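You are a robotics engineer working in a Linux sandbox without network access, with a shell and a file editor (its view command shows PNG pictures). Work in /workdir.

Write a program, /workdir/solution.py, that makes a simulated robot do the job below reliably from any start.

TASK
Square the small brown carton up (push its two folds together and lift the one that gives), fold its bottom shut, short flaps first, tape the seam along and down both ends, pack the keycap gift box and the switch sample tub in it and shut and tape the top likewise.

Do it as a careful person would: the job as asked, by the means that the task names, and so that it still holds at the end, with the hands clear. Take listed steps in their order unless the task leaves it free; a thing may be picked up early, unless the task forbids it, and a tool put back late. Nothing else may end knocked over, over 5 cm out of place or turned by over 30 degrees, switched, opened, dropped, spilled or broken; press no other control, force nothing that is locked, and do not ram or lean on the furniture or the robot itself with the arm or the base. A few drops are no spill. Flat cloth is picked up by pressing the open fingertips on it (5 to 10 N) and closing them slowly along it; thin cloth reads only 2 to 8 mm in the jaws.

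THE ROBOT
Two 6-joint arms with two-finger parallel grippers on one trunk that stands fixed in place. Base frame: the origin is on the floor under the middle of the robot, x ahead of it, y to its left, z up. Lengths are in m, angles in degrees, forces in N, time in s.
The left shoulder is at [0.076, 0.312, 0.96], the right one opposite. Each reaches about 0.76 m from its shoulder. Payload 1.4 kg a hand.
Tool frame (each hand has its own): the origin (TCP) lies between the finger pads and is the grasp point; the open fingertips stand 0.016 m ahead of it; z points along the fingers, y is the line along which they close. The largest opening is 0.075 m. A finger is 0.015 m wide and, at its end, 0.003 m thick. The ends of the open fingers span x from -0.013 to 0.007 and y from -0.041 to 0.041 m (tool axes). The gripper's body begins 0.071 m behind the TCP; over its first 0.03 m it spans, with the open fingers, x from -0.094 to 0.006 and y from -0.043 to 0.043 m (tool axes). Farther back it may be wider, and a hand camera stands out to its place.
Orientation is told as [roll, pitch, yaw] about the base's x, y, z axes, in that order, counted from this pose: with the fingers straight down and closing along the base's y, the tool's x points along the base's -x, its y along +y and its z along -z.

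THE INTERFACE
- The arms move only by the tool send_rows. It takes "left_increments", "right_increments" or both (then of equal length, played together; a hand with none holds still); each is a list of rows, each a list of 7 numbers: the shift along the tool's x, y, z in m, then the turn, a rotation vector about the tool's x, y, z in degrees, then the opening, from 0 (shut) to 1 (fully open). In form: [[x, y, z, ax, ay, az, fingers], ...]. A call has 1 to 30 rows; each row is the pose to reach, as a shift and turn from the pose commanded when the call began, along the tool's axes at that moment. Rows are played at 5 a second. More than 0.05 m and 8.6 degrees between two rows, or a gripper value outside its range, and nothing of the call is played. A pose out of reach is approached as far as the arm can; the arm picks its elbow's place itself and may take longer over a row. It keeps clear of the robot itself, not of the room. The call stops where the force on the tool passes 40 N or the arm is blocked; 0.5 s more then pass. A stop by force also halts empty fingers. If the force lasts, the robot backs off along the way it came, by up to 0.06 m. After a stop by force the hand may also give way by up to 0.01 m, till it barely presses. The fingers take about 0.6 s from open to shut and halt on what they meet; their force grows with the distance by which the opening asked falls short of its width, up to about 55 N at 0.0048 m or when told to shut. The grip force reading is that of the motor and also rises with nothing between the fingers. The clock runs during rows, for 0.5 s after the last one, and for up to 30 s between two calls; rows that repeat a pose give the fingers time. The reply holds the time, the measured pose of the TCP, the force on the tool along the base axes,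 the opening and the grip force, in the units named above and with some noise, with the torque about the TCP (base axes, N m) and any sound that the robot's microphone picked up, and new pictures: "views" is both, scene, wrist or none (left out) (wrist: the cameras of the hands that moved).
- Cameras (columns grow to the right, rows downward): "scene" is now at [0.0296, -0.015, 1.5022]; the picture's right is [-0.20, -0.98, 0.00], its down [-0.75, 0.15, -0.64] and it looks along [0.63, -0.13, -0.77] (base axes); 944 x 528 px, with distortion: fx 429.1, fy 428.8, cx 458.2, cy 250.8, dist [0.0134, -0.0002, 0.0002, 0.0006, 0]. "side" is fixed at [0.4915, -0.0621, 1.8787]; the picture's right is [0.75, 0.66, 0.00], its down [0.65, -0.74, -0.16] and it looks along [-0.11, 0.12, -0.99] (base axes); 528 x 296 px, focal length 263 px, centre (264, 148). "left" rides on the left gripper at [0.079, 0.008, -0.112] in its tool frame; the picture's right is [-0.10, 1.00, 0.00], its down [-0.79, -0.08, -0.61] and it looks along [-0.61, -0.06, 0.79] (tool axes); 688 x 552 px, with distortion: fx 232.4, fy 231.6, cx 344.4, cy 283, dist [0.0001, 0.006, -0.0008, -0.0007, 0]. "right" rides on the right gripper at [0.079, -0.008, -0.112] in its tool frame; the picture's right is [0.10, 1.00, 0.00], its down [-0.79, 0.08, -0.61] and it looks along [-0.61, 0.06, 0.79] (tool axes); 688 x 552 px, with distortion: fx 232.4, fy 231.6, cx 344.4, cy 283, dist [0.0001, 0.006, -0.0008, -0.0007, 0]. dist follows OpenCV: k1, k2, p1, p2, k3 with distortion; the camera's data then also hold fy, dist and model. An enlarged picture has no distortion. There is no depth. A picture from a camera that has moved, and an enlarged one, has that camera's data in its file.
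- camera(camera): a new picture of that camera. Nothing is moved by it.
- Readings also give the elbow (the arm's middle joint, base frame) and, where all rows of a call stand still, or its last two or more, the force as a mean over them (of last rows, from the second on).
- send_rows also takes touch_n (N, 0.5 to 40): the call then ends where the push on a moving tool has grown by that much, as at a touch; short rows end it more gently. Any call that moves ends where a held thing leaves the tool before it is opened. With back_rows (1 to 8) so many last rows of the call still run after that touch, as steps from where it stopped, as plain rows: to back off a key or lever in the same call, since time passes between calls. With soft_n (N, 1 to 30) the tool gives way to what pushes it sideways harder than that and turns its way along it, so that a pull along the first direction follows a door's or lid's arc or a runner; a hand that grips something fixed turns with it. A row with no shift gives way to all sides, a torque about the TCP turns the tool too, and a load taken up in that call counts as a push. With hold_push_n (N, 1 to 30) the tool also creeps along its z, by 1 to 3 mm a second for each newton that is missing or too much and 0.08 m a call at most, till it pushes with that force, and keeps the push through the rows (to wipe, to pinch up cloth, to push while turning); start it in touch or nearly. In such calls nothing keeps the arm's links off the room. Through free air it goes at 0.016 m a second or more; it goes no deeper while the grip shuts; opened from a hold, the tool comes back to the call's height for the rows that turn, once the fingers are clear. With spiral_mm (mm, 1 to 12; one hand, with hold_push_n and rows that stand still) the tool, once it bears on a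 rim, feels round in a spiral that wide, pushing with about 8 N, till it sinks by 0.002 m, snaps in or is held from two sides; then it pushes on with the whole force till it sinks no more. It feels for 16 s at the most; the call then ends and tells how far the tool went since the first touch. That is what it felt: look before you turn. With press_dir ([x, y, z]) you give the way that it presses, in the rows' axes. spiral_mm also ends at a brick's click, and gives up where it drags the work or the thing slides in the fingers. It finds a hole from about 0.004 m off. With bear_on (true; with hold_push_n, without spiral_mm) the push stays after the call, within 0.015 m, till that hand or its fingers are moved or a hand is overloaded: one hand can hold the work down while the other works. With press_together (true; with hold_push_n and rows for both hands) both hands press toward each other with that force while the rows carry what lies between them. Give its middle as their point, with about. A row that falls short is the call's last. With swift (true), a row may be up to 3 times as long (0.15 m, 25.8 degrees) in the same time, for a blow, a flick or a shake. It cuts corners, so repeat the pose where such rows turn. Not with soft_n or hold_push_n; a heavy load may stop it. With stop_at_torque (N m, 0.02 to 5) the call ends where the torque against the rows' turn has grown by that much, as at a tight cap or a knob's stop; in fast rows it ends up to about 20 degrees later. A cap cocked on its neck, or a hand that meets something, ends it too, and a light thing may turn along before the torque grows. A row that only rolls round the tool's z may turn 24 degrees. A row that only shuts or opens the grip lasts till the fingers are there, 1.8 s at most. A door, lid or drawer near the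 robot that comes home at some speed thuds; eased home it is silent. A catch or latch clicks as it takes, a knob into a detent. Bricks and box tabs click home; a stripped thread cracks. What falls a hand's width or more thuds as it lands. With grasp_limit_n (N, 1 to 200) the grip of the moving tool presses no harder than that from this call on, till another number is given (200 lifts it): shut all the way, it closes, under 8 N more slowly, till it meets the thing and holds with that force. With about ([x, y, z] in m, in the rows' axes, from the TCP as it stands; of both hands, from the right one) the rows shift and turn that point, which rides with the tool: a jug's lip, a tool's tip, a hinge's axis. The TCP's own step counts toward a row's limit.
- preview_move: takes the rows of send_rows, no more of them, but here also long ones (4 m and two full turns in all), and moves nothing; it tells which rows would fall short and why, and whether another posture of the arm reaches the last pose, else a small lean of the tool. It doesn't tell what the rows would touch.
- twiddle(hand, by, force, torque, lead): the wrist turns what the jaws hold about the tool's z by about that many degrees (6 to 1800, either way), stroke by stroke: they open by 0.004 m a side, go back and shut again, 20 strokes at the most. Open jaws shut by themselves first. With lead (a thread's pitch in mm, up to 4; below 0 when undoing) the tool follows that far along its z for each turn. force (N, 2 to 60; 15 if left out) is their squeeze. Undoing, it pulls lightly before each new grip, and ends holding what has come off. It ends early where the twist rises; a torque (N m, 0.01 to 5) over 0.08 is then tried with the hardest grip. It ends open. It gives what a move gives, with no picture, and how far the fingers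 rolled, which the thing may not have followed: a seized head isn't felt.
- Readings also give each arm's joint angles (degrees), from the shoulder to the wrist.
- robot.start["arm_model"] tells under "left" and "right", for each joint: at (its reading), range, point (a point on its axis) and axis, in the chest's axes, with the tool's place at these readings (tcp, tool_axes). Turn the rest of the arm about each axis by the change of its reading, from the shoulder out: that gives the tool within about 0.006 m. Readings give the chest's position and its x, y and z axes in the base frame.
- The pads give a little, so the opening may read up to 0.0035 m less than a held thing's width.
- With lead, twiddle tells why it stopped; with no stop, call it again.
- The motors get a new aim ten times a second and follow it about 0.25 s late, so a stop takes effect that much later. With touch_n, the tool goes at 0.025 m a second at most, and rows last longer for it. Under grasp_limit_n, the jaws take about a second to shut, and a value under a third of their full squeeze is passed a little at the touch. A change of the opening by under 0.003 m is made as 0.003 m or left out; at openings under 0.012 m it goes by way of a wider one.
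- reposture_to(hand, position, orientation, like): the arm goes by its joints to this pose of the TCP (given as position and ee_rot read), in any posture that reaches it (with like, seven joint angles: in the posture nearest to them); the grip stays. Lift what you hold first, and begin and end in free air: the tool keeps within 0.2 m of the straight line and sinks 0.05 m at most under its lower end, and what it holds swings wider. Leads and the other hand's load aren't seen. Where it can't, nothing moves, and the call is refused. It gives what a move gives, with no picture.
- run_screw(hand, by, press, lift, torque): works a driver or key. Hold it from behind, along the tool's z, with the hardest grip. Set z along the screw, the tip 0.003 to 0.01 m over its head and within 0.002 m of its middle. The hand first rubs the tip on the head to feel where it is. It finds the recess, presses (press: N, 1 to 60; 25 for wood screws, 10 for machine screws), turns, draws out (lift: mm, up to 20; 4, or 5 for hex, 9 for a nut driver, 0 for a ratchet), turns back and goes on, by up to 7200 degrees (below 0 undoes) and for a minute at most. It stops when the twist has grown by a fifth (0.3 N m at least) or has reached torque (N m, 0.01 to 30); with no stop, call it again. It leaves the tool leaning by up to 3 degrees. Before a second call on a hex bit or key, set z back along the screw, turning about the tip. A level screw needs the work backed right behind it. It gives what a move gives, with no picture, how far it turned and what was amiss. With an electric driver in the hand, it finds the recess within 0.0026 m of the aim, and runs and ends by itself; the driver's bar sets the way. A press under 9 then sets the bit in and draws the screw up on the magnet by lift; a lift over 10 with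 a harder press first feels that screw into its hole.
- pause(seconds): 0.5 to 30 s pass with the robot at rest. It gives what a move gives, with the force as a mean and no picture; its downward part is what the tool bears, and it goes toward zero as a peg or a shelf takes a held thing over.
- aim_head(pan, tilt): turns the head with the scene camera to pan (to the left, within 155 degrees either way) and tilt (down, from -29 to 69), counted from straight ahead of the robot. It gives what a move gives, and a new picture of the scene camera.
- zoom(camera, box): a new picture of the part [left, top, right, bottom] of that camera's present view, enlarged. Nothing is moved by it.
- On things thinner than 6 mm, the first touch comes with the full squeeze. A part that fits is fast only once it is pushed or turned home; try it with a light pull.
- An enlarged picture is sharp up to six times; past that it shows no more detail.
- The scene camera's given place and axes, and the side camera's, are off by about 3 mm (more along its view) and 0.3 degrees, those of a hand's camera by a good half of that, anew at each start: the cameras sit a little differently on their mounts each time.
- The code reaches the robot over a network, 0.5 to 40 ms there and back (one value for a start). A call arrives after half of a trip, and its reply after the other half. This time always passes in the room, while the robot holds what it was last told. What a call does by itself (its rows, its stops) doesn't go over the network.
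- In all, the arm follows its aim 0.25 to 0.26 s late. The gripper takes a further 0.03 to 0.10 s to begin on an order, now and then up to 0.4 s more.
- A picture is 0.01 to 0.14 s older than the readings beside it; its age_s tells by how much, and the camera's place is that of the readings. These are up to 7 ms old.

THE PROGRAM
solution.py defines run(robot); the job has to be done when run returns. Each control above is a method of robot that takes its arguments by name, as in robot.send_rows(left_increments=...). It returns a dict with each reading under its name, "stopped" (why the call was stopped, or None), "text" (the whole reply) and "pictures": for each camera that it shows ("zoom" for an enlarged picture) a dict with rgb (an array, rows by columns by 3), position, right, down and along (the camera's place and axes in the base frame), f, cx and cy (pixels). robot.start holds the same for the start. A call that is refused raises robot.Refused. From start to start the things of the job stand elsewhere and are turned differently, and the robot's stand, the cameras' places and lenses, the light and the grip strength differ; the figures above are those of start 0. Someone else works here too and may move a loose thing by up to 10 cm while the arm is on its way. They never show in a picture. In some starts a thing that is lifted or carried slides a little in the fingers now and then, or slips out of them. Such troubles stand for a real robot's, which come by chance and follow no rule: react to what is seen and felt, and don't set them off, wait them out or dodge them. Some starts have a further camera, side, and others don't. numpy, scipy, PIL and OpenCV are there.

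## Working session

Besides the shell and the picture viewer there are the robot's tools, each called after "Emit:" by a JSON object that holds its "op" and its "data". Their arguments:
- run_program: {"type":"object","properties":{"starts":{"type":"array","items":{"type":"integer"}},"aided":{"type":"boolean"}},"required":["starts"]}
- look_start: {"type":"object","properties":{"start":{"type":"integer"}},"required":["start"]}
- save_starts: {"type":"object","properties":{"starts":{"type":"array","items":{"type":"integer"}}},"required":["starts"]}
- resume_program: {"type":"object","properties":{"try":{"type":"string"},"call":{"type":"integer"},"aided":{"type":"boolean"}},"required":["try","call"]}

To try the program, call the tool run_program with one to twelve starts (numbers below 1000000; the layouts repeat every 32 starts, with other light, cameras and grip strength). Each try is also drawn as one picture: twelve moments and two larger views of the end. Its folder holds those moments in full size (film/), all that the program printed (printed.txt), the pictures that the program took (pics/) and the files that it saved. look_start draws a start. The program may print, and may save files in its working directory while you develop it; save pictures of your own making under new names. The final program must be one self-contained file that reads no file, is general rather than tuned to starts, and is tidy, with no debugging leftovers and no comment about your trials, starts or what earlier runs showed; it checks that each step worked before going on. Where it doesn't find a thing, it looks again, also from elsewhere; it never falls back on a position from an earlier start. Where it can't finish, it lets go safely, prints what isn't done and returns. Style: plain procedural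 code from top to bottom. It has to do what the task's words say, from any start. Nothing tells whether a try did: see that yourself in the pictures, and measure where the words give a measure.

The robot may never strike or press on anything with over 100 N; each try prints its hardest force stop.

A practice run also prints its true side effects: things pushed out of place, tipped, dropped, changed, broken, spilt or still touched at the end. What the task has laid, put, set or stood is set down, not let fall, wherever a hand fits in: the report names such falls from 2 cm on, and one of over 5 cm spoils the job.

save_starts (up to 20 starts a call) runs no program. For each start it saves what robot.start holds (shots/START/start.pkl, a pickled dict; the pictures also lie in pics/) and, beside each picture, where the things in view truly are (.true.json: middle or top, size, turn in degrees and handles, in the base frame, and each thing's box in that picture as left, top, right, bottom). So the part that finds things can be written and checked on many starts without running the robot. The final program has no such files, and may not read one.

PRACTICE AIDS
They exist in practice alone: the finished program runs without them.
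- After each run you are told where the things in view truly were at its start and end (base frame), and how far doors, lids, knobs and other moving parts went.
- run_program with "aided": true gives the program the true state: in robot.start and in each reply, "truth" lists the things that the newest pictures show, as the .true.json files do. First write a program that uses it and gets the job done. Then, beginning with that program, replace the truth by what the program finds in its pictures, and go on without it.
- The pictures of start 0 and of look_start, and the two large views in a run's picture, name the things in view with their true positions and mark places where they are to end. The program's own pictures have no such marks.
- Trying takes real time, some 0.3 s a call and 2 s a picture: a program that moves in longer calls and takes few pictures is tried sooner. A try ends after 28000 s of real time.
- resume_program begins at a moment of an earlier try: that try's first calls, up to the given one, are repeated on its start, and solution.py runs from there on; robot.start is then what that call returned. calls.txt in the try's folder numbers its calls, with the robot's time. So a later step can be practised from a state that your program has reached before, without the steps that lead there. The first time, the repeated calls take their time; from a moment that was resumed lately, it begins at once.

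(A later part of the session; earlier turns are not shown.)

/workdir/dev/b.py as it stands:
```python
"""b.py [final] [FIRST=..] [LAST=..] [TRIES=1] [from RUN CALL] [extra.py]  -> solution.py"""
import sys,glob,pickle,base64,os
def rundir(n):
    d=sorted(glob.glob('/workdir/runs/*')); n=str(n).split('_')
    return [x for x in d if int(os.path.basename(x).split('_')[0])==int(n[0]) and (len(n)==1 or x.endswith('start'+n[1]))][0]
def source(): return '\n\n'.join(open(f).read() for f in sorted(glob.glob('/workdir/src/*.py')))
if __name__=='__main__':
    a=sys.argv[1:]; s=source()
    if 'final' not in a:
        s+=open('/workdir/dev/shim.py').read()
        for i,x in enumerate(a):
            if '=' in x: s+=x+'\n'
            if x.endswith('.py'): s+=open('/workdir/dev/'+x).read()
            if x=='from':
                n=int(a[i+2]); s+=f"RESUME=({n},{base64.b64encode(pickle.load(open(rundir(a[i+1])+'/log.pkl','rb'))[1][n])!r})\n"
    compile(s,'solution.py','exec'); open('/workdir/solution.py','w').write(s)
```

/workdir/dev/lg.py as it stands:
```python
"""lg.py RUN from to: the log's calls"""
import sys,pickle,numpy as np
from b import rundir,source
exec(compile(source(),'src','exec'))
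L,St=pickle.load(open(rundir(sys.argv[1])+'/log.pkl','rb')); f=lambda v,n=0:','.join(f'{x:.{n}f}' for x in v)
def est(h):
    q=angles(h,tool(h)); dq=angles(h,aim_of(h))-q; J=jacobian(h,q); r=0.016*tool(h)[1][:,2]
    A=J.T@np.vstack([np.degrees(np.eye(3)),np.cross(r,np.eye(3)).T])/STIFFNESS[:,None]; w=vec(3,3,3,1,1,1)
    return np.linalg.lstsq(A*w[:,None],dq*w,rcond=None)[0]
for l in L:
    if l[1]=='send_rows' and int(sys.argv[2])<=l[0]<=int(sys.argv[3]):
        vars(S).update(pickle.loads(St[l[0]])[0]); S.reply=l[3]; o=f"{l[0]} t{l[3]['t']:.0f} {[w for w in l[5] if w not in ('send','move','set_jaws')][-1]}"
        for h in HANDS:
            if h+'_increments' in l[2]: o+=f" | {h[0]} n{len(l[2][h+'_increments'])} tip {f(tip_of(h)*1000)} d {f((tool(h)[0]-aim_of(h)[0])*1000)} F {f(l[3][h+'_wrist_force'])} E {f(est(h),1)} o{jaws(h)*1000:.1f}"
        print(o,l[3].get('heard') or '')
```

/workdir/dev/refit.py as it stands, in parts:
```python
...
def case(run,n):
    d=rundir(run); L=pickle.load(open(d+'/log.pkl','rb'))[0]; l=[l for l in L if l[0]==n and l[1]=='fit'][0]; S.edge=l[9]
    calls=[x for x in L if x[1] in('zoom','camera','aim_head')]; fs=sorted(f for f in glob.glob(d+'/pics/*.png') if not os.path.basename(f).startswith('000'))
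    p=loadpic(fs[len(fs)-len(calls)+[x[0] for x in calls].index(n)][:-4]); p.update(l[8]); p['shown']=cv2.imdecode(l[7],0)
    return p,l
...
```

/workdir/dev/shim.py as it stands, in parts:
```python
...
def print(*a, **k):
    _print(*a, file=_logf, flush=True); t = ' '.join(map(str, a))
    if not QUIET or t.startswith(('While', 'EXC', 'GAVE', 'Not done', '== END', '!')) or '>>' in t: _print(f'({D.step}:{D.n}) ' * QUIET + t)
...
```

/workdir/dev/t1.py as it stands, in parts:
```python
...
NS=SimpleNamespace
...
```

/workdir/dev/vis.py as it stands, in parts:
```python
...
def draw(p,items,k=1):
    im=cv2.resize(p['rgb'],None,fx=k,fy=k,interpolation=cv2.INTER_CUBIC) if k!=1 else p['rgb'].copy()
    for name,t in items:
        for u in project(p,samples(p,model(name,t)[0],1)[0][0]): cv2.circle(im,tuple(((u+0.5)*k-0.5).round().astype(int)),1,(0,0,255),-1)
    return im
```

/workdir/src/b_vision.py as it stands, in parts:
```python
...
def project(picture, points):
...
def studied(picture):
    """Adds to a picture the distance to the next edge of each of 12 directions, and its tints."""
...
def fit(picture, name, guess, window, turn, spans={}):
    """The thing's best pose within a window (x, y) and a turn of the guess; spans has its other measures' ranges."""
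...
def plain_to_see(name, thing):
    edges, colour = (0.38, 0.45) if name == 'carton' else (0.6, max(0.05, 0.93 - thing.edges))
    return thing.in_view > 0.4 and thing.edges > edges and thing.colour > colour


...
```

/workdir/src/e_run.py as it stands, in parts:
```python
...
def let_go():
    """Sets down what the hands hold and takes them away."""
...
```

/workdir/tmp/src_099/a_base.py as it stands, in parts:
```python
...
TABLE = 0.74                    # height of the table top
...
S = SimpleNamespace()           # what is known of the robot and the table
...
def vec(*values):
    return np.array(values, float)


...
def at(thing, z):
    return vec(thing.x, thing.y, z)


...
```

```bash
cd /workdir/dev; cat vis.py; cat refit.py; cat xlog.py xends.py; ls ../runs/099_start101/pics | tail -12; ls ../runs/081_start3/pics | tail -8; cat ../runs/099_start101/pics/303_zoom.json | head -c 900
```

```text
import sys,time,glob,os,pickle,json,numpy as np,cv2
_src=''.join(open(f'/workdir/src/{f}.py').read() for f in ('a_base','b_vision'))
exec(compile(_src,'src','exec'))
from off import loadpic,rundir,out
np.set_printoptions(precision=3,suppress=True,linewidth=200)
NS=SimpleNamespace
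def draw(p,items,k=1):
    im=cv2.resize(p['rgb'],None,fx=k,fy=k,interpolation=cv2.INTER_CUBIC) if k!=1 else p['rgb'].copy()
    for name,t in items:
        for u in project(p,samples(p,model(name,t)[0],1)[0][0]): cv2.circle(im,tuple(((u+0.5)*k-0.5).round().astype(int)),1,(0,0,255),-1)
    return im
"""refit.py RUN CALL...: fits again offline with the present code and draws the result"""
from vis import *
from b import rundir
def case(run,n):
    d=rundir(run); L=pickle.load(open(d+'/log.pkl','rb'))[0]; l=[l for l in L if l[0]==n and l[1]=='fit'][0]; S.edge=l[9]
    calls=[x for x in L if x[1] in('zoom','camera','aim_head')]; fs=sorted(f for f in glob.glob(d+'/pics/*.png') if not os.path.basename(f).startswith('000'))
    p=loadpic(fs[len(fs)-len(calls)+[x[0] for x in calls].index(n)][:-4]); p.update(l[8]); p['shown']=cv2.imdecode(l[7],0)
    return p,l
if __name__=='__main__':
    ims=[]
    for a in sys.argv[1:]:
        run,n=a.split(':'); p,l=case(run,int(n)); t0=time.time(); t=fit(studied(p),l[2],l[3],(0.115,0.115),{'tub':0,'gift box':88}.get(l[2],16),l[5])
        print(a,{k:round(float(v),3) for k,v in vars(t).items() if k not in('lying','sealed') and v},round(time.time()-t0,1))
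        p['rgb']=(p['rgb']*(0.6+0.4*p['shown'][...,None])).astype(np.uint8); im=draw(p,[(l[2],t)]); u=project(p,at(t,0.8)).astype(int); h=220 if l[2]=='carton' else 150
        im=cv2.copyMakeBorder(im,400,400,400,400,0); u=np.clip(u,0,900)+400; ims.append(cv2.resize(im[u[1]-int(h*.8):u[1]+int(h*.8),u[0]-h:u[0]+h],(440,352)))
    while len(ims)%3 and len(ims)>3: ims.append(0*ims[0])
    out(np.vstack([np.hstack(ims[i:i+3]) for i in range(0,len(ims),3)]))
_rs = roller_slip
def roller_slip():
    s = _rs(); print('! slip', (s * 1000).round(), (S.hub * 1000).round()); return s
_si = seen_inside
def seen_inside(c, n, g):
    t = _si(c, n, g); k = D.known; ci, b = k['small brown carton inside'], k[LONG[n]]
    print('! inside', t and (1000 * rz(c.yaw).T @ (at(t, 0) - at(c, 0))).round(1)[:2], 'T', (rz(ci['yaw'] + 90).T @ (np.array(b['centre']) - np.array(ci['top'])) * 1000).round()[:2]); return t
def look_at(hand, point, normal):
    ch=np.random.default_rng(0); best=None; ob=blocks(); oa=balls(other(hand), aim_of(other(hand)))
    for _ in range(6000):
        d=unit(normal+ch.normal(size=3)*0.5+0.4*UP); eye=point+ch.uniform(0.12,0.22)*d
        C=axes(-d+ch.normal(size=3)*0.45, ch.normal(size=3)); R=C@ry(37.6); p=eye-R@vec(0.079,0,-0.112)
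        if (C.T@unit(point-eye))[0]>0.3 and d@normal>0.4 and margin(hand,(p,R))>6:
            a=balls(hand,(p,R,1))
            if min(gap_between(a,oa),*(gap_to_block(a,*b) for b in ob))>0.02:
                w=d@normal-3*np.linalg.norm(eye-point)
                if best is None or w>best[0]: best=w,(p,R,1)
    if best: travel(hand,best[1])
    pic=corrected(hand,wrist_picture(hand)); return pic
def ends(tag):
    carton=find('carton'); top=hinge(carton,'far')[0][2]; out=[]
    for hand in HANDS:
        n=SIDE[hand]*heading(carton.yaw+90); c=at(carton,top-0.05)+0.1136*n; pic=look_at(hand,c,n)
        u,v=np.meshgrid(np.arange(-0.09,0.09,0.0004),np.arange(0.065,-0.065,-0.0004)); P=c+u[...,None]*np.cross(UP,n)+v[...,None]*UP
        out.append(cv2.remap(pic['rgb'],np.float32(project(pic,P)),None,cv2.INTER_CUBIC)); stand_by(hand)
    pic=scene_picture(at(carton,top),0.2); u,v=np.meshgrid(np.arange(-0.13,0.13,0.0004),np.arange(0.065,-0.065,-0.0004))
    out.insert(1,cv2.remap(pic['rgb'],np.float32(project(pic,at(carton,top)-u[...,None]*heading(carton.yaw+90)+v[...,None]*heading(carton.yaw))),None,cv2.INTER_CUBIC))
    cv2.imwrite(f'ends_{tag}.jpg',np.hstack(out)[...,::-1])
STEPS=tuple((w,(lambda f=f,i=i:(f(),ends(i))) if f is shut_and_tape else f) for i,(w,f) in enumerate(STEPS))
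294_zoom.json
294_zoom.png
296_zoom.json
296_zoom.png
298_right.json
298_right.png
300_zoom.json
300_zoom.png
303_zoom.json
303_zoom.png
305_right.json
305_right.png
282_zoom.json
282_zoom.png
286_zoom.json
286_zoom.png
289_zoom.json
289_zoom.png
291_right.json
291_right.png
{"position": [0.0219, -0.0119, 1.492], "right": [-0.1729, -0.9849, 0.0], "down": [-0.8347, 0.1465, -0.5309], "along": [0.5229, -0.0918, -0.8474], "f": 1103.9, "cx": -81.6, "cy": 367.9, "age_s": 0.039}
```

```bash
cd /workdir; cat src/c_steps.py
```

```text
# ---------------------------------------------------------------- looking round

ITEMS = ('gift box', 'tub')


def survey():
    """Finds the table's edge and the four things, and learns from the flat carton how far off each arm is."""
    park(*HANDS)
    S.head = call('aim_head', pan=-10, tilt=58)['pictures']['scene']
    before = scene_picture(vec(0.42, -0.17, TABLE), 0.62)
    S.edge = table_edge(before)
    flat = dict(shear=2, lying=True, sealed=False, far=0, left=0, near=0, right=0)
    searches = {'carton': (SimpleNamespace(x=0.45, y=-0.17, yaw=0, **flat), (0.17, 0.25), 36),
                'gift box': (SimpleNamespace(x=0.48, y=0.12, yaw=0), (0.25, 0.28), 88),
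                'tub': (SimpleNamespace(x=0.48, y=0.12, yaw=0), (0.25, 0.28), 0),
                'gun': (SimpleNamespace(x=0.53, y=-0.5, yaw=5, side=1), (0.18, 0.2), 32)}
    picture = studied(before)
    S.things = {name: fit(picture, name, *search) for name, search in searches.items()}
    for name, thing in S.things.items():
        if not plain_to_see(name, thing):
            find(name)
    views = {hand: [] for hand in HANDS}
    for hand in HANDS:
        for pose in viewpoints(hand):
            travel(hand, pose)
            views[hand].append(wrist_picture(hand))
        park(hand)
    carton = S.things['carton']
    check(apart(carton, find('carton')) < 0.005, 'the carton has been moved')
    for hand in HANDS:
        S.error[hand] = np.zeros(14)
        check(solve_error(hand, views[hand], before) > 0.35, f"the {hand} camera's pictures do not match the scene camera's")


def work_place():
    """Where the carton stands while its short flaps are folded and while it is packed."""
    far = np.interp(S.edge, [0.28, 0.38], [0, 1])
    return dict(x=np.clip(0.41, S.edge + 0.08, S.edge + 0.175), y=-0.02 + 0.05 * far, yaw=10 + 10 * far)


def taping_place():
    """The seam runs aslant there, so that the tape gun passes between the leaflet stands, the robot and the left arm."""
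    far = np.interp(S.edge, [0.235, 0.335], [0, 1])
    return dict(x=np.clip(0.44, S.edge + 0.095, S.edge + 0.178), y=-0.16 + 0.05 * far, yaw=38 + 14 * far)


def clearance(hand, pose, but=()):
    arm = balls(hand, pose, laden=False)
    return min(gap_to_block(arm, *block) for block in blocks(but))


def shut_on(hand, what, force, least, most):
    set_jaws(hand, 0, grasp_limit_n=force)
    S.least[hand] = least
    check(least < jaws(hand) < most, f'the {hand} hand has no hold of {what}')


def holds(hand):
    return S.held[hand] is not None and jaws(hand) > S.least[hand]


def take_along(hand, name, points):
    """Notes that the hand now carries a thing, given by balls round it."""
    p, R, _ = aim_of(hand)
    S.held[hand], S.load[hand] = name, [(*(R.T @ (ball[:3] - p)), ball[3]) for ball in points]


def release(hand, opening):
    S.held[hand], S.load[hand] = None, []
    set_jaws(hand, opening)


def lower(hand, most):
    """Lowers the hand till what it holds stands firm, which shows in the hand staying behind."""
    start, lags = aim_of(hand), []
    for drop in np.arange(0.005, most, 0.005):
        move({hand: [shifted(start, -drop * UP)]})
        lags.append(tool(hand)[0][2] - aim_of(hand)[0][2])
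        if len(lags) > 1 and lags[-1] - lags[-2] > 0.002 and lags[-1] > 0.005:
            move({hand: [shifted(start, (lags[-1] - drop - 0.001) * UP)]})
            return
    raise Trouble('nothing bears what is being set down')


def corners_of(name):
    middle, yaw, half = block_of(name)
    return [np.r_[middle + rz(yaw) @ (half * (2 * np.array(signs) - 1)), 0] for signs in np.ndindex(2, 2, 2)]


# ---------------------------------------------------------------- the gift box and the tub

def item_grip(name, thing, turn, lean=0, tilt=0):
    R = rz(thing.yaw + turn) @ ry(lean) @ rx(tilt) @ FINGERS_DOWN
    return at(thing, TABLE + SIZE[name][2] - 0.012 + 0.035 * abs(sin(tilt))), R, 1


def best_grip(name, thing, leans, tilts, present=()):
    """The most upright grip from above that the left hand can reach, or rather its present one: worth, turn, lean and tilt."""
    options = [(turn, lean, tilt) for turn in range(0, 360, 15 if name == 'tub' else 180) for lean in leans for tilt in tilts]
    worth = []
    for option in options:
        grip = item_grip(name, thing, *option)
        poses = grip, raised('left', grip, 0.06)
        spare = margin('left', *poses)
        room = min(clearance('left', pose, but=[name]) for pose in poses) if spare > 3 else 0
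        worth.append(min(spare, 12) - 0.2 * abs(option[1]) - 0.6 * abs(option[2]) + 8 * (option == tuple(present)) - 100 * (room < 0.004))
    return max(worth), *options[np.argmax(worth)]


def pick_up(name, leans, tilts):
    """Takes an item with the left hand, which closes in on it by its own camera; gives the lean of the grip."""
    aimed, style = False, ()
    for _ in range(6):
        thing = S.things[name]
        worth, *style = best_grip(name, thing, leans, tilts, style)
        check(worth > -50, f'the {name} is out of reach')
        travel('left', raised('left', item_grip(name, thing, *style), 0.06 if aimed else 0.08))
        seen = sighting(name, 'left') or find(name)
        S.things[name] = changed(seen, yaw=thing.yaw + wrap(seen.yaw - thing.yaw, 180))
        there = apart(seen, thing) < 0.01 and abs(S.things[name].yaw - thing.yaw) < 6
        if there and aimed:
            break
        aimed = there
    else:
        raise Trouble(f'the {name} does not stay in its place')
    grip = item_grip(name, S.things[name], *style)
    move({'left': [raised('left', grip, 0.045), grip]}, step=0.015, touch_n=20)
    shut_on('left', f'the {name}', 10, 0.045, 0.058)
    take_along('left', name, corners_of(name))
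    S.taken_at = shifted(grip, opening=0)
    move({'left': [raised('left', S.taken_at, 0.055)]}, step=0.015)
    check(holds('left'), f'the {name} has slipped out')
    return style[1]


def put_down(name, place):
    travel('left', raised('left', place, 0.055), but=[name])
    move({'left': [shifted(place, 0.012 * UP)]}, step=0.015)
    move({'left': [place]}, step=0.005)
    release('left', 1)
    move({'left': [raised('left', shifted(place, opening=1), 0.06)]})


def squaring_place():
    return dict(x=max(0.43, S.edge + 0.09), y=max(-0.16, S.things['gun'].y + 0.31), yaw=0)


def right_side(name):
    return min(corner[1] for corner in corners_of(name))


def handy(name):
    return right_side(name) > max(0.205, squaring_place()['y'] + 0.33) and best_grip(name, S.things[name], (0,), (0,))[0] > 8


def set_aside(name):
    """Moves an item to the best place that the hand can reach in the way that it has taken it."""
    find(name)
    lean = pick_up(name, range(-55, 11, 5), (0,) if name == 'tub' else range(-24, 25, 6))
    neighbours = [block_of(neighbour) for neighbour in S.things if neighbour != name]
    spots = [SimpleNamespace(x=x, y=y, yaw=0) for y in np.arange(0.265, 0.05, -0.025)
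             for x in np.arange(S.edge + SIZE[name][0] / 2, min(0.565, S.edge + 0.25), 0.005)]

    def worth(spot):
        body = np.array([(spot.x + k * (SIZE[name][0] - 0.05) / 2, spot.y, TABLE + 0.02, 0.027) for k in (-1, 0, 1)])
        gap = min(0.035, *(gap_to_block(body, *block) for block in neighbours))
        return 10 * gap - 2 * (gap < 0.008) + (spot.y > 0.23) - abs(spot.x - max(0.34, S.edge + 0.06) - 0.12 * (name == 'tub')) + spot.y

    spot = next((spot for spot in sorted(spots, key=worth, reverse=True) if best_grip(name, spot, (lean,), (0,))[0] > -50), None)
    check(spot, f'there is no place for the {name}')
    put_down(name, shifted(item_grip(name, spot, *best_grip(name, spot, (lean,), (0,))[1:]), opening=0))
    S.things[name] = spot
    S.things[name] = sighting(name, 'left') or find(name)
    check(apart(S.things[name], spot) < 0.03, f'the {name} is not where it was set down')


def make_room():
    """Sets the gift box and the tub aside, where they are out of the way and easy to take."""
    for name in 2 * sorted(ITEMS, key=lambda name: -S.things[name].y):
        S.things[name] = sighting(name) or S.things[name]
        if not handy(name):
            set_aside(name)
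            stand_by('left')
    check(min(map(right_side, ITEMS)) > 0.18, "an item is still in the carton's way")


# ---------------------------------------------------------------- squaring the carton up

def slid_to(place, near, turn):
    """The flat or shut carton once it is near enough to a place; two fingertips on its top slide it, and it trails them a little."""
    carton = find('carton')
    if apart(carton, place) < near and abs(carton.yaw - place.yaw) < turn:
        return carton
    goal = changed(carton, x=place.x, y=place.y, yaw=place.yaw)
    top, spread = (TABLE + 0.012, vec(0, 0.12, 0)) if carton.lying else (hinge(carton, 'far')[0][2] + 0.002, vec(0.04, 0.08, 0))
    over = 1.05 if carton.lying else 1.2

    def on_top(hand, k, up=0, force=0):
        Y = rz(carton.yaw + k * (goal.yaw - carton.yaw))
        tip = (1 - k) * at(carton, top + up) + k * at(goal, top + up) + SIDE[hand] * Y @ spread
        out = heading(bearing(tip - shoulder(hand)))
        R = leaned(hand, tip, axes(0.3 * (out - SIDE[hand] * Y[:, 1]) - UP, -out), 14)
        return fingertips(hand, tip - 0.005 * R[:, 0], R, -force * UP)

    for hand in HANDS:
        travel(hand, on_top(hand, 0, 0.03))
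    check_unmoved('carton')
    move({hand: [on_top(hand, 0, 0, 4)] for hand in HANDS}, step=0.006)
    move({hand: [on_top(hand, k, 0, 4) for k in np.linspace(0, over, 12)] for hand in HANDS}, step=0.008, turn=3)
    move({hand: [on_top(hand, over, 0.04)] for hand in HANDS}, step=0.01)
    S.things['carton'] = goal
    stand_by(*HANDS)
    return find('carton')


def fold_line(carton):
    """Of a lying carton: the middle of its left lower crease, and the way along its lower wall."""
    right = -heading(carton.yaw + 90)
    return at(carton, TABLE) - (0.11 + 0.075 * cos(carton.shear)) * right, right


def rising_fold(crease, right, shear):
    """Where the right fold is when the walls have opened so far."""
    return crease + (0.22 + 0.15 * cos(shear)) * right + (BOARD + 0.15 * sin(shear)) * UP


def anchor(crease, yaw, shear, push=0, press=0):
    """The shut left fingertips on the table, as a stop for the left fold."""
    right = -heading(yaw + 90)
    R = leaned('left', crease, rpy(-np.interp(shear, [70, 105], [33, 52]), 0, yaw))
    return fingertips('left', crease - 0.007 * right, R, push * right - press * UP)


def crack_open(carton, push, height):
    """The left fingers stand against the left fold; the right ones push the right fold toward it and lift it."""
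    crease, right = fold_line(carton)
    start = crease + 0.39 * right

    def stop(force):
        return anchor(crease, carton.yaw, 0, 0.9 * force, 8 + 0.4 * force)

    def pusher(tip, force=0 * UP):
        return fingertips('right', tip, leaned('right', tip, rpy(16, 0, carton.yaw)), force)

    def lifter(shear, force, back=0):
        return pusher(rising_fold(felt, right, shear) + back * right, -force * right)

    travel('left', anchor(crease + 0.05 * UP, carton.yaw, 0))
    travel('right', pusher(start + 0.05 * UP))
    check_unmoved('carton')
    move({'left': [anchor(crease + 0.015 * UP, carton.yaw, 0)], 'right': [pusher(start + 0.015 * UP)]})
    move({'left': [anchor(crease - 0.003 * UP, carton.yaw, 0), stop(0)], 'right': [pusher(start), pusher(start, -1.5 * UP)]}, step=0.005)
    # The right fingertips feel where the table is, and where the fold is once the carton lies against the left ones.
    level = (tip_of('right')[2] - TABLE) * UP
    move({'left': [stop(4)], 'right': [pusher(crease + 0.356 * right + level + 0.003 * UP)]}, step=0.005)
    felt = crease + level + ((tip_of('right') - crease) @ right - 0.371) * right
    move({'left': [stop(0), stop(0), stop(4), stop(6), stop(push), stop(push), stop(8), stop(8)],
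          'right': [lifter(0, 0, 0.01), lifter(height, 0, 0.008), lifter(height, 4), lifter(5.4, 7), lifter(5.4, push), lifter(13, push),
                    lifter(24, 8), lifter(30, 8)]}, step=0.005)
    S.things['carton'] = sighting('carton', turn=4, shear=(2, 45)) or carton
    check(S.things['carton'].shear > 10, 'the fold did not give')
    move({'right': [lifter(shear, np.interp(shear, [30, 55], [8, 4])) for shear in range(33, 58, 3)]
          + [lifter(shear, 2, np.interp(shear, [10, 30], [0.03, 0])) for shear in range(52, 7, -4)]})
    move({'left': [anchor(crease + 0.04 * UP - 0.008 * right, carton.yaw, 0)],
          'right': [raised('right', shifted(aim_of('right'), 0.02 * right), 0.06)]})
    S.things['carton'] = changed(S.things['carton'], shear=16)


def fork(crease, yaw, shear, up=None, back=0, press=None):
    """The open right jaws astride the right fold."""
    right = -heading(yaw + 90)
    up = np.interp(shear, [17, 40, 60, 95, 112], [0.002, 0.006, 0.006, 0.001, 0]) if up is None else up
    press = np.interp(shear, [95, 110, 130], [0, 4, 3]) if press is None else press
    push = np.interp(shear, [15, 45, 70, 110, 130], [7, 6, 2, 1.5, 0]) * (back == 0)
    wall = max(shear, 75)
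    lower = rising_fold(crease, right, shear) + BOARD * UP + (0.003 * sin(wall) + back) * right
    lower -= (0.075 * sin(15) - up) * (UP + right * cos(wall) / sin(wall))
    tip = lower - 0.0375 * (cos(15) * right - sin(15) * UP)
    R = leaned('right', tip, rz(yaw) @ rx(15) @ ry(-np.interp(shear, [15, 80], [3, 20])) @ FINGERS_DOWN)
    return fingertips('right', tip, R, -push * right - press * UP, 1)


def open_out(carton, hold):
    """Raises the right fold and bends the walls past square, so that they spring back to it."""
    crease, right = fold_line(carton)
    shears, pushed = np.arange(carton.shear, 110, 2.4), crease - 0.003 * right
    ready = fork(crease, carton.yaw, carton.shear, back=0.015)
    travel('left', anchor(crease + 0.04 * UP - 0.008 * right, carton.yaw, carton.shear))
    travel('right', raised('right', ready, 0.05))
    move({'left': [anchor(crease + up * UP, carton.yaw, carton.shear, 0, press) for up, press in ((0.01, 0), (-0.003, 0), (0, 6))],
          'right': [shifted(ready, 0.01 * UP), ready, ready]}, step=0.008)
    ways = {'left': [anchor(crease, carton.yaw, shear, np.interp(shear, [15, 45, 70], [6, 5, 2]), np.interp(shear, [45, 80], [10, 4]))
                     for shear in shears],
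            'right': [fork(pushed, carton.yaw, shear) for shear in shears]}
    move({hand: ways[hand][:1] for hand in HANDS}, step=0.004)
    send(ways)
    move({'left': [anchor(crease - 0.02 * right + 0.03 * UP, carton.yaw, 110), anchor(crease - 0.15 * right + 0.11 * UP, carton.yaw, 70)]})
    send({'right': [fork(pushed, carton.yaw, shear) for shear in range(112, 141, 2)]})
    call('pause', seconds=hold)
    send({'right': [fork(pushed, carton.yaw, shear, np.interp(shear, [90, 115], [0.008, 0])) for shear in range(138, 70, -3)]})
    move({'right': [raised('right', shifted(aim_of('right'), 0.02 * right), 0.05)]})
    x, y, _ = crease + 0.11 * right
    S.things['carton'] = changed(carton, x=x, y=y, shear=88)


def square_up():
    carton = find('carton', shear=(2, 100))
    if carton.shear < 10:
        crack_open(slid_to(SimpleNamespace(**squaring_place()), 0.025, 6), 18 + 2 * S.tries, (1.1, 1.6, 0.7, 1.3)[S.tries])
        carton = find('carton', shear=(2, 60))
        check(carton.shear > 10, 'the carton fell flat again')
    if carton.shear < 87:
        open_out(carton, 6 + 8 * S.tries)
    stand_by(*HANDS)
    check(abs(find('carton', shear=(2, 110)).shear - 90) < 4.5, 'the carton is not square')


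# ---------------------------------------------------------------- moving the carton by a long flap

def on_flap(crease, M, slant, opening=0):
    """The left jaws, slanting, on a long flap; M has the flap's normal as x and the way from its crease to its edge as z."""
    z = -M @ vec(0, sin(slant), cos(slant))
    return crease + M @ vec(0, 0.0003 * slant, 0.04), axes(z, np.cross(M[:, 0], z)), opening


def stand_up():
    """Takes the lying carton by its upper flap and stands it with that end up."""
    if S.tries and not recognise(*(changed(S.things['carton'], lying=lying) for lying in (True, False))).lying:
        return
    make_room()
    carton = find('carton', far=(-20, 20))
    goal = changed(carton, **work_place(), lying=False, far=0, near=0)
    start, end = hinge(carton, 'far')[0], hinge(goal, 'far')[0]

    def plan(slant, bend):
        M = rz(carton.yaw) @ ry(bend - 90)
        grip = on_flap(start + 0.001 * UP, M, slant, 0.2)
        astride = shifted(grip, min(0, 0.024 - FLAP * sin(bend)) * M[:, 0], opening=1)
        swing = []
        for k in np.linspace(0, 1, 9):
            M = rz(carton.yaw + k * (goal.yaw - carton.yaw)) @ ry((1 - k) * (bend - 90))
            lowest = min((M @ vec(x, 0, z))[2] for x in (0, -0.15) for z in (TABLE - end[2], FLAP))
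            x, y, _ = start + k * (end - start)
            swing.append(on_flap(vec(x, y, TABLE + 0.05 - lowest), M, slant))
        return [shifted(astride, 0.018 * UP, 0.075), shifted(astride, back=0.055), astride, grip, *swing,
                *(on_flap(end + up * UP, rz(goal.yaw) @ ry(angle), slant) for up, angle in ((0.035, 0), (0, 18)))]

    def worth(style):
        poses = plan(*style)
        room = min(clearance('left', pose, but=S.things) for pose in poses[:5])
        return min(12, margin('left', *poses)) + 1000 * min(room, 0.02) - 0.05 * style[0] - 0.15 * style[1]

    poses = plan(*max(itertools.product(range(30, 51, 5), range(10, 40, 4)), key=worth))
    stand_by('right')
    travel('left', poses[0])
    check_unmoved('carton')
    move({'left': poses[1:3]}, step=0.02)
    send({'left': [shifted(poses[2], k * (poses[3][0] - poses[2][0]), opening=1 - 0.85 * k) for k in np.linspace(0.2, 1, 5)]})
    shut_on('left', 'the flap', 20, 0.001, 0.025)
    take_along('left', 'carton', corners_of('carton'))
    move({'left': poses[4:-1]}, step=0.02)
    check(holds('left'), 'the flap has slipped out')
    S.things['carton'] = goal
    lower('left', 0.06)
    # The carton's weight has bent the flap inward, where it would be in the short flaps' way.
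    p, R, _ = aim_of('left')
    bent, free = ((end + Q @ (p - end), Q @ R, 0) for Q in (turn_by(angle * heading(goal.yaw + 90)) for angle in (18, 3)))
    move({'left': [bent]}, turn=4)
    release('left', 0.5)
    move({'left': [shifted(free, opening=0.8), shifted(free, back=0.075, opening=0.8)]})
    stand_by('left')


def drag_to(place):
    """Takes the standing carton by a long flap and brings it to another place."""
    carton = find('carton', far=(-20, 20), near=(-20, 20))
    if apart(carton, SimpleNamespace(**place)) < 0.02 and abs(carton.yaw - place['yaw']) < 6:
        return
    stages = [changed(carton, **{key: getattr(carton, key) + k * (place[key] - getattr(carton, key)) for key in place})
              for k in np.linspace(0, 1, 5)]
    lift = (0.002 if carton.sealed else 0.012) * UP

    def plan(flap, slant):
        grips = [on_flap(hinge(stage, flap)[0] - 0.001 * UP, rz(stage.yaw), slant) for stage in stages]
        return [shifted(grips[0], back=0.075, opening=0.8), shifted(grips[0], opening=0.8), *(shifted(grip, lift) for grip in grips),
                grips[-1], shifted(grips[-1], back=0.09, opening=0.8)]

    options = [(flap, slant) for flap in ('far', 'near') for slant in (25, 30, 35, 40, 45)]
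    poses = plan(*max(options, key=lambda o: min(10, margin('left', *plan(*o))) - 0.1 * o[1] - max(10, getattr(carton, o[0]))))
    stand_by('right')
    travel('left', poses[0])
    check_unmoved('carton')
    move({'left': poses[1:2]}, step=0.02)
    shut_on('left', 'the flap', 25, 0.001, 0.008)
    take_along('left', 'carton', corners_of('carton'))
    move({'left': poses[2:-1]}, step=0.012, turn=4)
    S.things['carton'] = stages[-1]
    release('left', 0.8)
    move({'left': poses[-1:]}, step=0.025)
    stand_by('left')
    carton = find('carton', far=(-20, 20), near=(-20, 20))
    check(apart(carton, stages[-1]) < 0.025 and abs(carton.yaw - place['yaw']) < 8, 'the carton did not come along')


def turn_for_taping():
    drag_to(taping_place())


# ---------------------------------------------------------------- folding the flaps

def on_fold(hand, carton, style, angle, radius, out=0, force=0):
    """Shut fingertips on the outside of a flap that stands at this angle."""
    flap, offset, leans, sides, turn = style
    crease, inward = hinge(carton, flap)
    along, normal = np.cross(UP, inward), sin(angle) * UP - cos(angle) * inward
    lean, side = (np.tan(np.radians(np.interp(angle, [0, 90, 150], values))) for values in (leans, sides))
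    tip = crease + offset * along + radius * (sin(angle) * inward + cos(angle) * UP) + out * normal
    R = leaned(hand, tip, axes(lean * inward + side * along - UP, rz(turn) @ -inward), 14)
    tip += (0.002 + 0.01 * abs(R[:, 0] @ normal) + 0.002 * abs(R[:, 1] @ normal)) * normal + 0.003 * R[:, 0]
    return fingertips(hand, tip, R, -force * normal)


def fold_pair(carton, styles, top, hold, radius, force, steadying=()):
    """Both hands fold two facing flaps at once, so that the pushes cancel; a steadying hand pushes on its wall instead."""
    rest, first = max(30, top - 90), min(getattr(carton, style[0]) for style in styles.values())
    lead = dict.fromkeys(HANDS, 0)

    def pose(hand, angle, out=0, push=0):
        if hand in steadying:
            return on_fold(hand, carton, styles[hand], 0, -0.015, out, push * cos(angle))
        fold = on_fold(hand, carton, styles[hand], angle, np.interp(angle, [30, 90], [radius + 0.005, radius]), out, push)
        return shifted(fold, lead[hand] * np.interp(angle, [70, 110], [1, 0]) * (push > 0) * hinge(carton, styles[hand][0])[1])

    def push_through(angles):
        move({hand: [pose(hand, angle, push=force * np.interp(angle, [first, first + 20], [0, 1])) for angle in angles] for hand in HANDS})

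    for hand in HANDS:
        travel(hand, on_fold(hand, carton, styles[hand], first, 0.1 if first < 30 else 0.055, 0.035))
    check_unmoved('carton')
    move({hand: [on_fold(hand, carton, styles[hand], first, 0.06, 0.025), pose(hand, first, 0.01)] for hand in HANDS}, step=0.02)
    angle = first
    while angle < 68:
        push_through([angle + 5, angle + 10])
        angle += 10
        # A hand that stays behind would slide down its flap, so it is given a lead.
        for hand in HANDS:
            p, R, _ = pose(hand, angle)
            miss = (p + 0.016 * R[:, 2] - tip_of(hand)) @ hinge(carton, styles[hand][0])[1]
            lead[hand] = np.clip(lead[hand] + miss, -0.01, 0.025)
    push_through(np.arange(top, angle, -6)[::-1])
    if hold:
        call('pause', seconds=hold)
    move({hand: [pose(hand, top + k * (rest - top), 0.015 * k) for k in np.linspace(0, 1, 10)]
          + [on_fold(hand, carton, styles[hand], rest, 0.065, 0.045)] for hand in HANDS})


def break_crease(carton, flap):
    """Bends a flap in with the jaws; a push against its fresh crease would shove the carton away or shear it."""
    hand, slants, offset = ('right', (36, 40), 0.015) if flap in HANDS else ('left', range(20, 50, 5), 0)
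    (crease, inward), first = hinge(carton, flap), getattr(carton, flap)
    way = 1 if flap in ('near', 'right') else -1

    def plan(slant):
        grips = [on_flap(crease + offset * heading(carton.yaw) - 0.001 * UP, rz(bearing(way * inward)) @ ry(way * angle), slant)
                 for angle in (*np.linspace(first, 44, 8), 44, 34, 27, 20)]
        return [shifted(grips[0], back=0.075, opening=0.6), shifted(grips[0], opening=0.6), shifted(grips[0], opening=0.15),
                *grips, *(shifted(grips[-1], back=back, opening=0.45) for back in (0, 0, 0.09))]

    poses = plan(max(slants, key=lambda slant: min(10, margin(hand, *plan(slant))) - 0.1 * slant))
    travel(hand, poses[0])
    check_unmoved('carton')
    move({hand: poses[1:3]}, step=0.02)
    shut_on(hand, 'the flap', 25, 0.001, 0.008)
    move({hand: poses[3:-3]})
    move({hand: poses[-3:]}, step=0.025)
    S.things['carton'] = changed(carton, **{flap: 20})
    stand_by(hand)


def broken_in(flaps, **spans):
    """The carton as it is seen once these flaps lean inward."""
    spans.update(dict.fromkeys(flaps, (-20, 110)))
    carton = find('carton', **spans)
    for flap in flaps:
        if getattr(carton, flap) < 12:
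            break_crease(carton, flap)
            carton = find('carton', **spans)
            check(getattr(carton, flap) > 12, f'the {flap} flap did not bend')
    return carton


def fold_short_flaps():
    """Folds the short flaps so far past flat that they stay down."""
    drag_to(work_place())
    carton = find('carton', left=(-20, 110), right=(-20, 110)) if S.things['carton'].sealed else broken_in(HANDS, shear=(74, 104))
    fold_pair(carton, {hand: (hand, 0, (34, 32, 17), (0, 0, 0), 0) for hand in HANDS}, min(158, 152 + 3 * S.tries), 10, 0.05, 3.5)
    S.things['carton'] = changed(carton, left=92, right=92, shear=90)
    stand_by(*HANDS)
    carton = find('carton', left=(-20, 110), right=(-20, 110))
    check(min(carton.left, carton.right) > 84, 'a short flap stands up again')


def astride_seam(carton, opening, up=0, force=0):
    """The open left fingertips, one on each long flap."""
    R = rpy(0, -35, carton.yaw - 90)
    tip = at(carton, hinge(carton, 'far')[0][2] + 0.004 + up) + 0.07 * heading(carton.yaw + 90)
    return fingertips('left', tip - 0.007 * R[:, 0], R, -force * UP, opening)


def beside_seam(carton, up=0, force=0):
    """The shut left fingertips on the far long flap, leaning out of the tape gun's way."""
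    Y = rz(carton.yaw)
    z = unit(Y @ vec(-1.6, -1, -1))
    R = axes(z, np.cross(Y[:, 0], z))
    return fingertips('left', at(carton, hinge(carton, 'far')[0][2] + 0.002 + up) + Y @ vec(0.058, 0.07, 0), R, -force * UP)


def fold_long_flaps():
    """Folds the long flaps in so far that they stay half shut; gives the carton as it is then seen."""
    if S.tries % 2 and min(S.things['carton'].far, S.things['carton'].near) < 25:
        turn_for_taping()
    carton = broken_in(('near', 'far'))
    if min(carton.far, carton.near) < 33:
        styles = {'left': ('far', -0.015, (15, 12, 0), (40, 30, 0), 90), 'right': ('near', -0.015, (18, 14, 0), (0, 0, 0), -90)}
        fold_pair(carton, styles, 88, 0, 0.048, 5.5, [hand for hand in HANDS if getattr(carton, styles[hand][0]) > 33])
        S.things['carton'] = changed(carton, far=42, near=42)
        stand_by(*HANDS)
        carton = find('carton', far=(-20, 95), near=(-20, 95))
        check(min(carton.far, carton.near) > 33, 'a long flap did not fold')
    return carton


def hold_shut(carton):
    """Presses the long flaps down with the left hand, and leaves it there."""
    travel('left', astride_seam(carton, 1, 0.065))
    check_unmoved('carton')
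    move({'left': [astride_seam(carton, 1, 0, 9), astride_seam(carton, 0.5, 0, 9)]}, step=0.006)
    move({'left': [astride_seam(carton, 0.5, -0.004, 16)]}, step=0.005)
    S.things['carton'] = changed(carton, far=85, near=85)
    check(tip_of('left')[2] < hinge(carton, 'far')[0][2] + 0.014, 'the long flaps do not shut')
    S.things['carton'] = changed(sighting('carton', turn=8) or carton, far=90, near=90)
    check(apart(S.things['carton'], carton) < 0.012, 'the carton has slid away under the fingers')
```

```bash
cd /workdir/dev; cat > fg.py <<'E'
from refit import *
ims=[]
for a in sys.argv[1:]:
    run,n=a.split(':'); p,l=case(run,int(n)); t0=time.time()
    import vis
    vis.scene_picture=lambda *a:p
    middle = vec(S.edge + 0.22, -0.35, TABLE); pic=studied(p)
    guesses = [NS(x=middle[0], y=middle[1], yaw=yaw, side=side) for yaw in (0, 180) for side in (1, -1)]
    fs=[fit(pic,'gun',g,(0.25,0.35),88) for g in guesses]
    for t in fs: print(a,{k:round(float(v),3) for k,v in vars(t).items()},plain_to_see('gun',t))
    print(round(time.time()-t0,1)); t=max(fs,key=lambda t:t.score)
    im=draw(p,[('gun',t)]); u=project(p,at(t,0.8)).astype(int); h=220
    im=cv2.copyMakeBorder(im,400,400,400,400,0); u=np.clip(u,0,900)+400; ims.append(cv2.resize(im[u[1]-int(h*.8):u[1]+int(h*.8),u[0]-h:u[0]+h],(550,440)))
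out(np.hstack(ims))
E
grep -n "gun" ../runs/081_start3/log.txt | tail -6; grep -n "gun" ../runs/099_start101/log.txt | tail -8
```

```text
48:[215] gun 422,-458 y29 v1.00 e.82 c.90
49:[217] w gun 427,-465 y34 v.45 e.75 c.45 T 421,-466,769 y29
54:[247] gun 500,-554 y45 v.48 e.17 c.22 T 458,-446,767 y125 t176
55:[250] gun 456,-520 y5 v1.00 e.30 c.15 T 458,-446,767 y125 t176
56:[252] w gun 475,-380 y-15 v.58 e.56 c.01 T 458,-446,767 y125 t176
57:While shutting and taping the bottom: the gun is not to be seen.
77:[253] gun 485,-666 y29 v.31 e.26 c.01
78:[255] gun 572,-482 y76 v1.00 e.30 c.06
79:[257] w gun 473,-644 y1 v.15 e.68 c.01
80:While shutting and taping the bottom: the gun is not to be seen.
81:[259] gun 481,-657 y25 v.27 e.24 c.00
82:[261] gun 571,-484 y77 v1.00 e.32 c.06
83:[263] w gun 508,-577 y-1 v.08 e.90 c.02
84:While shutting and taping the bottom: the gun is not to be seen.
```

```bash
cd /workdir/dev; python3 fg.py 81_3:250 99_101:255
```

```text
81_3:250 {'x': 0.701, 'y': -0.098, 'yaw': 87.852, 'side': 1.0, 'score': 82.003, 'in_view': 0.507, 'edges': 0.703, 'colour': 0.015} False
81_3:250 {'x': 0.526, 'y': -0.297, 'yaw': -88.0, 'side': -1.0, 'score': 40.622, 'in_view': 1.002, 'edges': 0.546, 'colour': 0.003} False
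81_3:250 {'x': 0.708, 'y': -0.107, 'yaw': 96.0, 'side': 1.0, 'score': 90.286, 'in_view': 0.532, 'edges': 0.713, 'colour': 0.014} False
81_3:250 {'x': 0.461, 'y': -0.443, 'yaw': 124.992, 'side': -1.0, 'score': 185.794, 'in_view': 1.002, 'edges': 0.64, 'colour': 0.564} True
24.4
99_101:255 {'x': 0.785, 'y': -0.565, 'yaw': -68.326, 'side': 1.0, 'score': 171.038, 'in_view': 0.583, 'edges': 0.738, 'colour': 0.875} True
99_101:255 {'x': 0.761, 'y': -0.583, 'yaw': -69.619, 'side': -1.0, 'score': 149.196, 'in_view': 0.858, 'edges': 0.634, 'colour': 0.621} True
99_101:255 {'x': 0.691, 'y': -0.409, 'yaw': 110.684, 'side': 1.0, 'score': 405.842, 'in_view': 1.002, 'edges': 0.833, 'colour': 0.895} True
99_101:255 {'x': 0.728, 'y': -0.4, 'yaw': 109.645, 'side': -1.0, 'score': 90.865, 'in_view': 1.002, 'edges': 0.479, 'colour': 0.524} False
25.0
```

View /workdir/tmp/m.jpg

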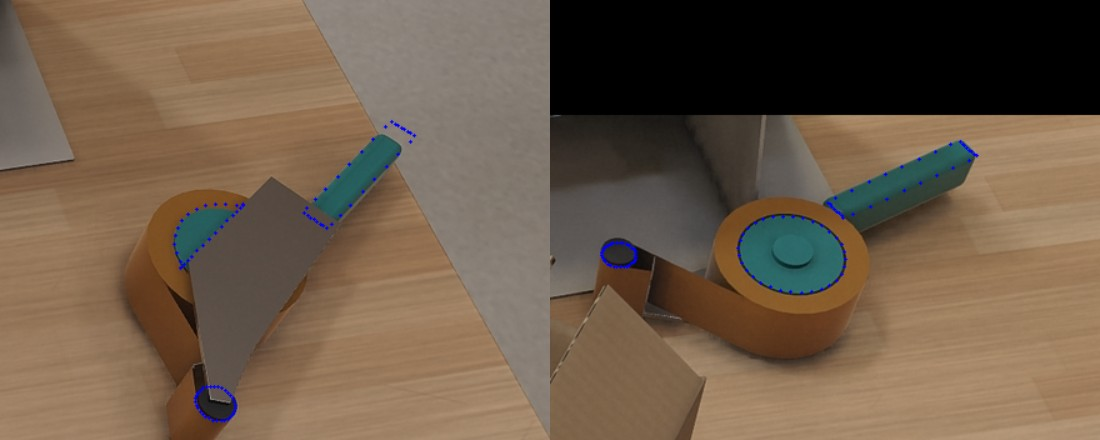

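```bash
cd /workdir/dev; python3 lg.py 99_101 234 256 | cut -c1-220; cat > xside.py <<'E'
def BODY():
    for g in (S.things['gun'], S.gun_home):
        if g is not None: g.side = 1
    let_go()
E
grep -n "" ../runs/099_start101/log.txt | sed -n 66,80p
```

```text
235 t477 grip_gun | r n4 tip 451,-578,755 d 0,0,1 F 0,-0,0 E 0.7,0.4,-1.0 o45.0 
236 t478 shut_on | r n1 tip 451,-578,755 d 1,0,1 F 1,-2,1 E 0.3,0.2,-0.5 o21.8 
238 t480 take_gun | r n7 tip 452,-579,835 d -7,-3,-9 F 3,-5,-6 E 0.6,1.0,4.0 o21.8 
239 t484 travel | r n30 tip 570,-427,1045 d 0,0,0 F 0,0,-1 E 0.0,0.0,0.0 o0.0 thud
241 t488 back_away | l n3 tip 366,-68,946 d -3,2,-6 F 3,-4,2 E -0.6,0.9,3.8 o36.8 
242 t489 back_away | l n3 tip 349,-53,973 d -6,6,-8 F 2,-2,-0 E 0.3,-0.1,4.0 o36.7 
243 t490 release | r n1 tip 570,-427,1045 d 0,-0,0 F 0,1,1 E 0.1,0.0,-0.0 o61.7 
244 t494 travel | l n17 tip 300,428,1018 d 0,0,0 F 3,1,2 E 0.0,0.0,0.0 o36.7 
245 t495 travel | l n2 tip 303,420,1004 d -1,-1,0 F 3,-0,2 E 0.2,0.1,-0.3 o36.7 
247 t498 travel | l n7 tip 171,581,1013 d 0,-2,-1 F -0,-3,-3 E -0.2,-0.1,2.0 o36.7 
248 t501 travel | r n12 tip 172,-583,1014 d 1,-0,-0 F 2,-3,2 E -0.3,-0.0,0.8 o61.7 
250 t503 travel | r n6 tip 295,-437,994 d -0,0,-0 F -1,-1,-1 E -0.0,0.0,0.5 o61.7 
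254 t509 travel | r n6 tip 172,-583,1014 d 1,-0,0 F -2,4,-1 E -0.1,0.1,-0.3 o61.7 
256 t511 travel | r n6 tip 295,-437,994 d 1,0,-0 F 3,-2,2 E -0.0,-0.1,0.5 o61.7 
66:[224] carton 436,-115 y54 f42 n43 v1.00 e.67 c.86 T 434,-110,866 y54 t90 Kbf=41 fbf=43 lbf=92 rbf=93 ftf=2 Kw=93 lw=87 rw=87
67:[226] carton 434,-114 y54 v.53 e.70 c.84 T 434,-110,866 y54 t90 Kbf=41 fbf=43 lbf=92 rbf=93 ftf=2 Kw=93 lw=87 rw=87
68:[229] carton 436,-112 y54 v.60 e.67 c.87 T 437,-107,866 y54 t90 Kbf=90 fbf=90 lbf=92 rbf=93 Ktf=3 Kw=93 lw=87 rw=87
69:[230] gun 477,-544 y29 v.97 e.88 c.91 T 477,-539,769 y29
70:[232] w gun 479,-550 y33 v.45 e.76 c.39 T 477,-539,769 y29
71:[234] w gun 471,-539 y12 v.45 e.79 c.40 T 477,-539,769 y29
72:While shutting and taping the bottom: a move was stopped (stopped in row 17 (right hand): the held thing left the tool; the commanded pose is now the measured one).
73:[246] gun 369,-650 y45 v.48 e.26 c.01 T 691,-403,771 y110 t3
74:[249] gun 571,-483 y76 v1.00 e.29 c.06
75:[251] w gun 474,-653 y-3 v.15 e.69 c.01
76:While shutting and taping the bottom: the gun is not to be seen.
77:[253] gun 485,-666 y29 v.31 e.26 c.01
78:[255] gun 572,-482 y76 v1.00 e.30 c.06
79:[257] w gun 473,-644 y1 v.15 e.68 c.01
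80:While shutting and taping the bottom: the gun is not to be seen.
```

```bash
cd /workdir/dev; python3 b.py LAST=7 from 99_101 239 xside.py; echo ok
```

```text
ok
```

Emit:
{"op": "resume_program", "data": {"try": "099_start101", "call": 239, "aided": true}}

```text
start 101: the program ran to its end; ended at 573 s after 38 calls; force stops 0; side effects: none; picture: runs/102_start101/film.png
truly, at the start (base frame, m): small brown carton middle [0.459, -0.102, 0.742], turned -75.0 degrees; keycap gift box middle [0.511, 0.098, 0.758], turned -6.0 degrees; small brown carton inside top [0.416, -0.114, 0.818], turned -75.0 degrees; switch sample tub middle [0.359, 0.152, 0.761], turned 39.0 degrees; small brown carton front bottom flap middle [0.373, -0.125, 0.742], turned to 0.0 degrees (shut 90.0, open 0.0); small brown carton left bottom flap middle [0.368, -0.09, 0.748], turned to 0.0 degrees (shut 90.0, open 0.0); folded green t-shirt middle [0.486, 0.464, 0.77], turned -89.0 degrees; small brown carton back bottom flap middle [0.411, -0.27, 0.751], turned to 0.0 degrees (shut 90.0, open 0.0); small brown carton left wall middle [0.45, -0.068, 0.748], turned to 2.0 degrees (shut 90.0, open 0.0); folded green t-shirt middle [0.483, 0.455, 0.75], turned -91.0 degrees; small brown carton back wall middle [0.497, -0.247, 0.751], turned to 178.0 degrees (shut 90.0, open 0.0); small brown carton left top flap middle [0.532, -0.046, 0.748], turned to 0.0 degrees (shut 90.0, open 0.0); small brown carton front top flap middle [0.545, -0.079, 0.742], turned to 0.0 degrees (shut 90.0, open 0.0); small brown carton back top flap middle [0.583, -0.224, 0.751], turned to 0.0 degrees (shut 90.0, open 0.0); green t-shirt middle [0.554, 0.8, 0.742], its own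 corners (two of the hem, then the upper outer ends) [[0.372, 0.665, 0.742], [0.372, 0.934, 0.745], [0.642, 1.009, 0.743], [0.642, 0.591, 0.743]], the middle of its top edge [0.715, 0.8, 0.742], 100% lying open; macro pad leaflet middle [0.771, -0.25, 0.873], turned 90.0 degrees
truly, at the end (base frame, m): small brown carton middle [0.39, -0.169, 0.866], turned -35.0 degrees; keycap gift box middle [0.393, 0.268, 0.758], turned 1.0 degrees; small brown carton inside top [0.434, -0.106, 0.911], turned -35.0 degrees; switch sample tub middle [0.521, 0.273, 0.761], turned 39.0 degrees; small brown carton front bottom flap middle [0.407, -0.144, 0.94], turned to 53.3 degrees (shut 90.0, open 0.0); small brown carton right bottom flap middle [0.498, -0.149, 0.912], turned to 92.4 degrees (shut 90.0, open 0.0); small brown carton front top flap middle [0.39, -0.169, 0.778], turned to -0.2 degrees (shut 90.0, open 0.0); small brown carton right wall middle [0.528, -0.172, 0.866], turned to 87.4 degrees (shut 90.0, open 0.0); small brown carton left bottom flap middle [0.375, -0.067, 0.912], turned to 91.5 degrees (shut 90.0, open 0.0); small brown carton back bottom flap middle [0.466, -0.072, 0.94], turned to 53.3 degrees (shut 90.0, open 0.0); small brown carton left wall middle [0.345, -0.043, 0.866], turned to 87.4 degrees (shut 90.0, open 0.0); small brown carton right top flap middle [0.528, -0.172, 0.782], turned to 0.0 degrees (shut 90.0, open 0.0); folded green t-shirt middle [0.486, 0.464, 0.77], turned -89.0 degrees; folded green t-shirt middle [0.483, 0.455, 0.75], turned -91.0 degrees; small brown carton back wall middle [0.483, -0.047, 0.866], turned to 92.6 degrees (shut 90.0, open 0.0); small brown carton left top flap middle [0.345, -0.043, 0.782], turned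 to -0.0 degrees (shut 90.0, open 0.0)
truly, parts that move: small brown carton front bottom flap turns from 90 (shut) to 0 (open) degrees: 0 at the start, -3.4 to 90.4 on the way, 53.3 at the end; small brown carton left bottom flap turns from 90 (shut) to 0 (open) degrees: 0 at the start, -1.7 to 151.9 on the way, 91.5 at the end; small brown carton back bottom flap turns from 90 (shut) to 0 (open) degrees: 0 at the start, -12.3 to 90.4 on the way, 53.3 at the end; small brown carton left wall turns from 90 (shut) to 0 (open) degrees: 2 at the start, 2 to 135 on the way, 87.4 at the end; small brown carton back wall turns from 90 (shut) to 0 (open) degrees: 178 at the start, 45 to 178 on the way, 92.6 at the end; small brown carton left top flap turns from 90 (shut) to 0 (open) degrees: 0 at the start, 0 to 0 on the way, -0 at the end; small brown carton front top flap turns from 90 (shut) to 0 (open) degrees: 0 at the start, -0.6 to 7.4 on the way, -0.2 at the end; small brown carton back top flap turns from 90 (shut) to 0 (open) degrees: 0 at the start, -4.1 to 2.6 on the way, 1.4 at the end
== 7 [245] t495 shutting and taping the bottom
[246] gun 369,-650 y45 v.48 e.24 c.01 T 691,-403,771 y110 t3
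[249] gun 571,-483 y76 v1.00 e.31 c.06
[250] gun 668,-415 y73 v1.00 e.57 c.59
[250] gun 760,-579 y-69 v1.00 e.54 c.51
[250] gun 692,-409 y111 v1.00 e.88 c.86
[250] gun 720,-391 y112 v1.00 e.51 c.47
[251] gun 691,-409 y110 v1.00 e.83 c.90
While shutting and taping the bottom: the right hand cannot reach.
[257] gun 691,-409 y111 v1.00 e.83 c.90
[258] gun 692,-409 y110 v1.00 e.83 c.89
While shutting and taping the bottom: the right hand cannot reach.
[264] gun 692,-409 y110 v1.00 e.85 c.90
[265] gun 692,-409 y110 v1.00 e.83 c.90
While shutting and taping the bottom: the right hand cannot reach.
[271] gun 692,-409 y110 v1.00 e.83 c.90
[272] gun 692,-409 y110 v1.00 e.83 c.90
While shutting and taping the bottom: the right hand cannot reach.
GAVE UP
```

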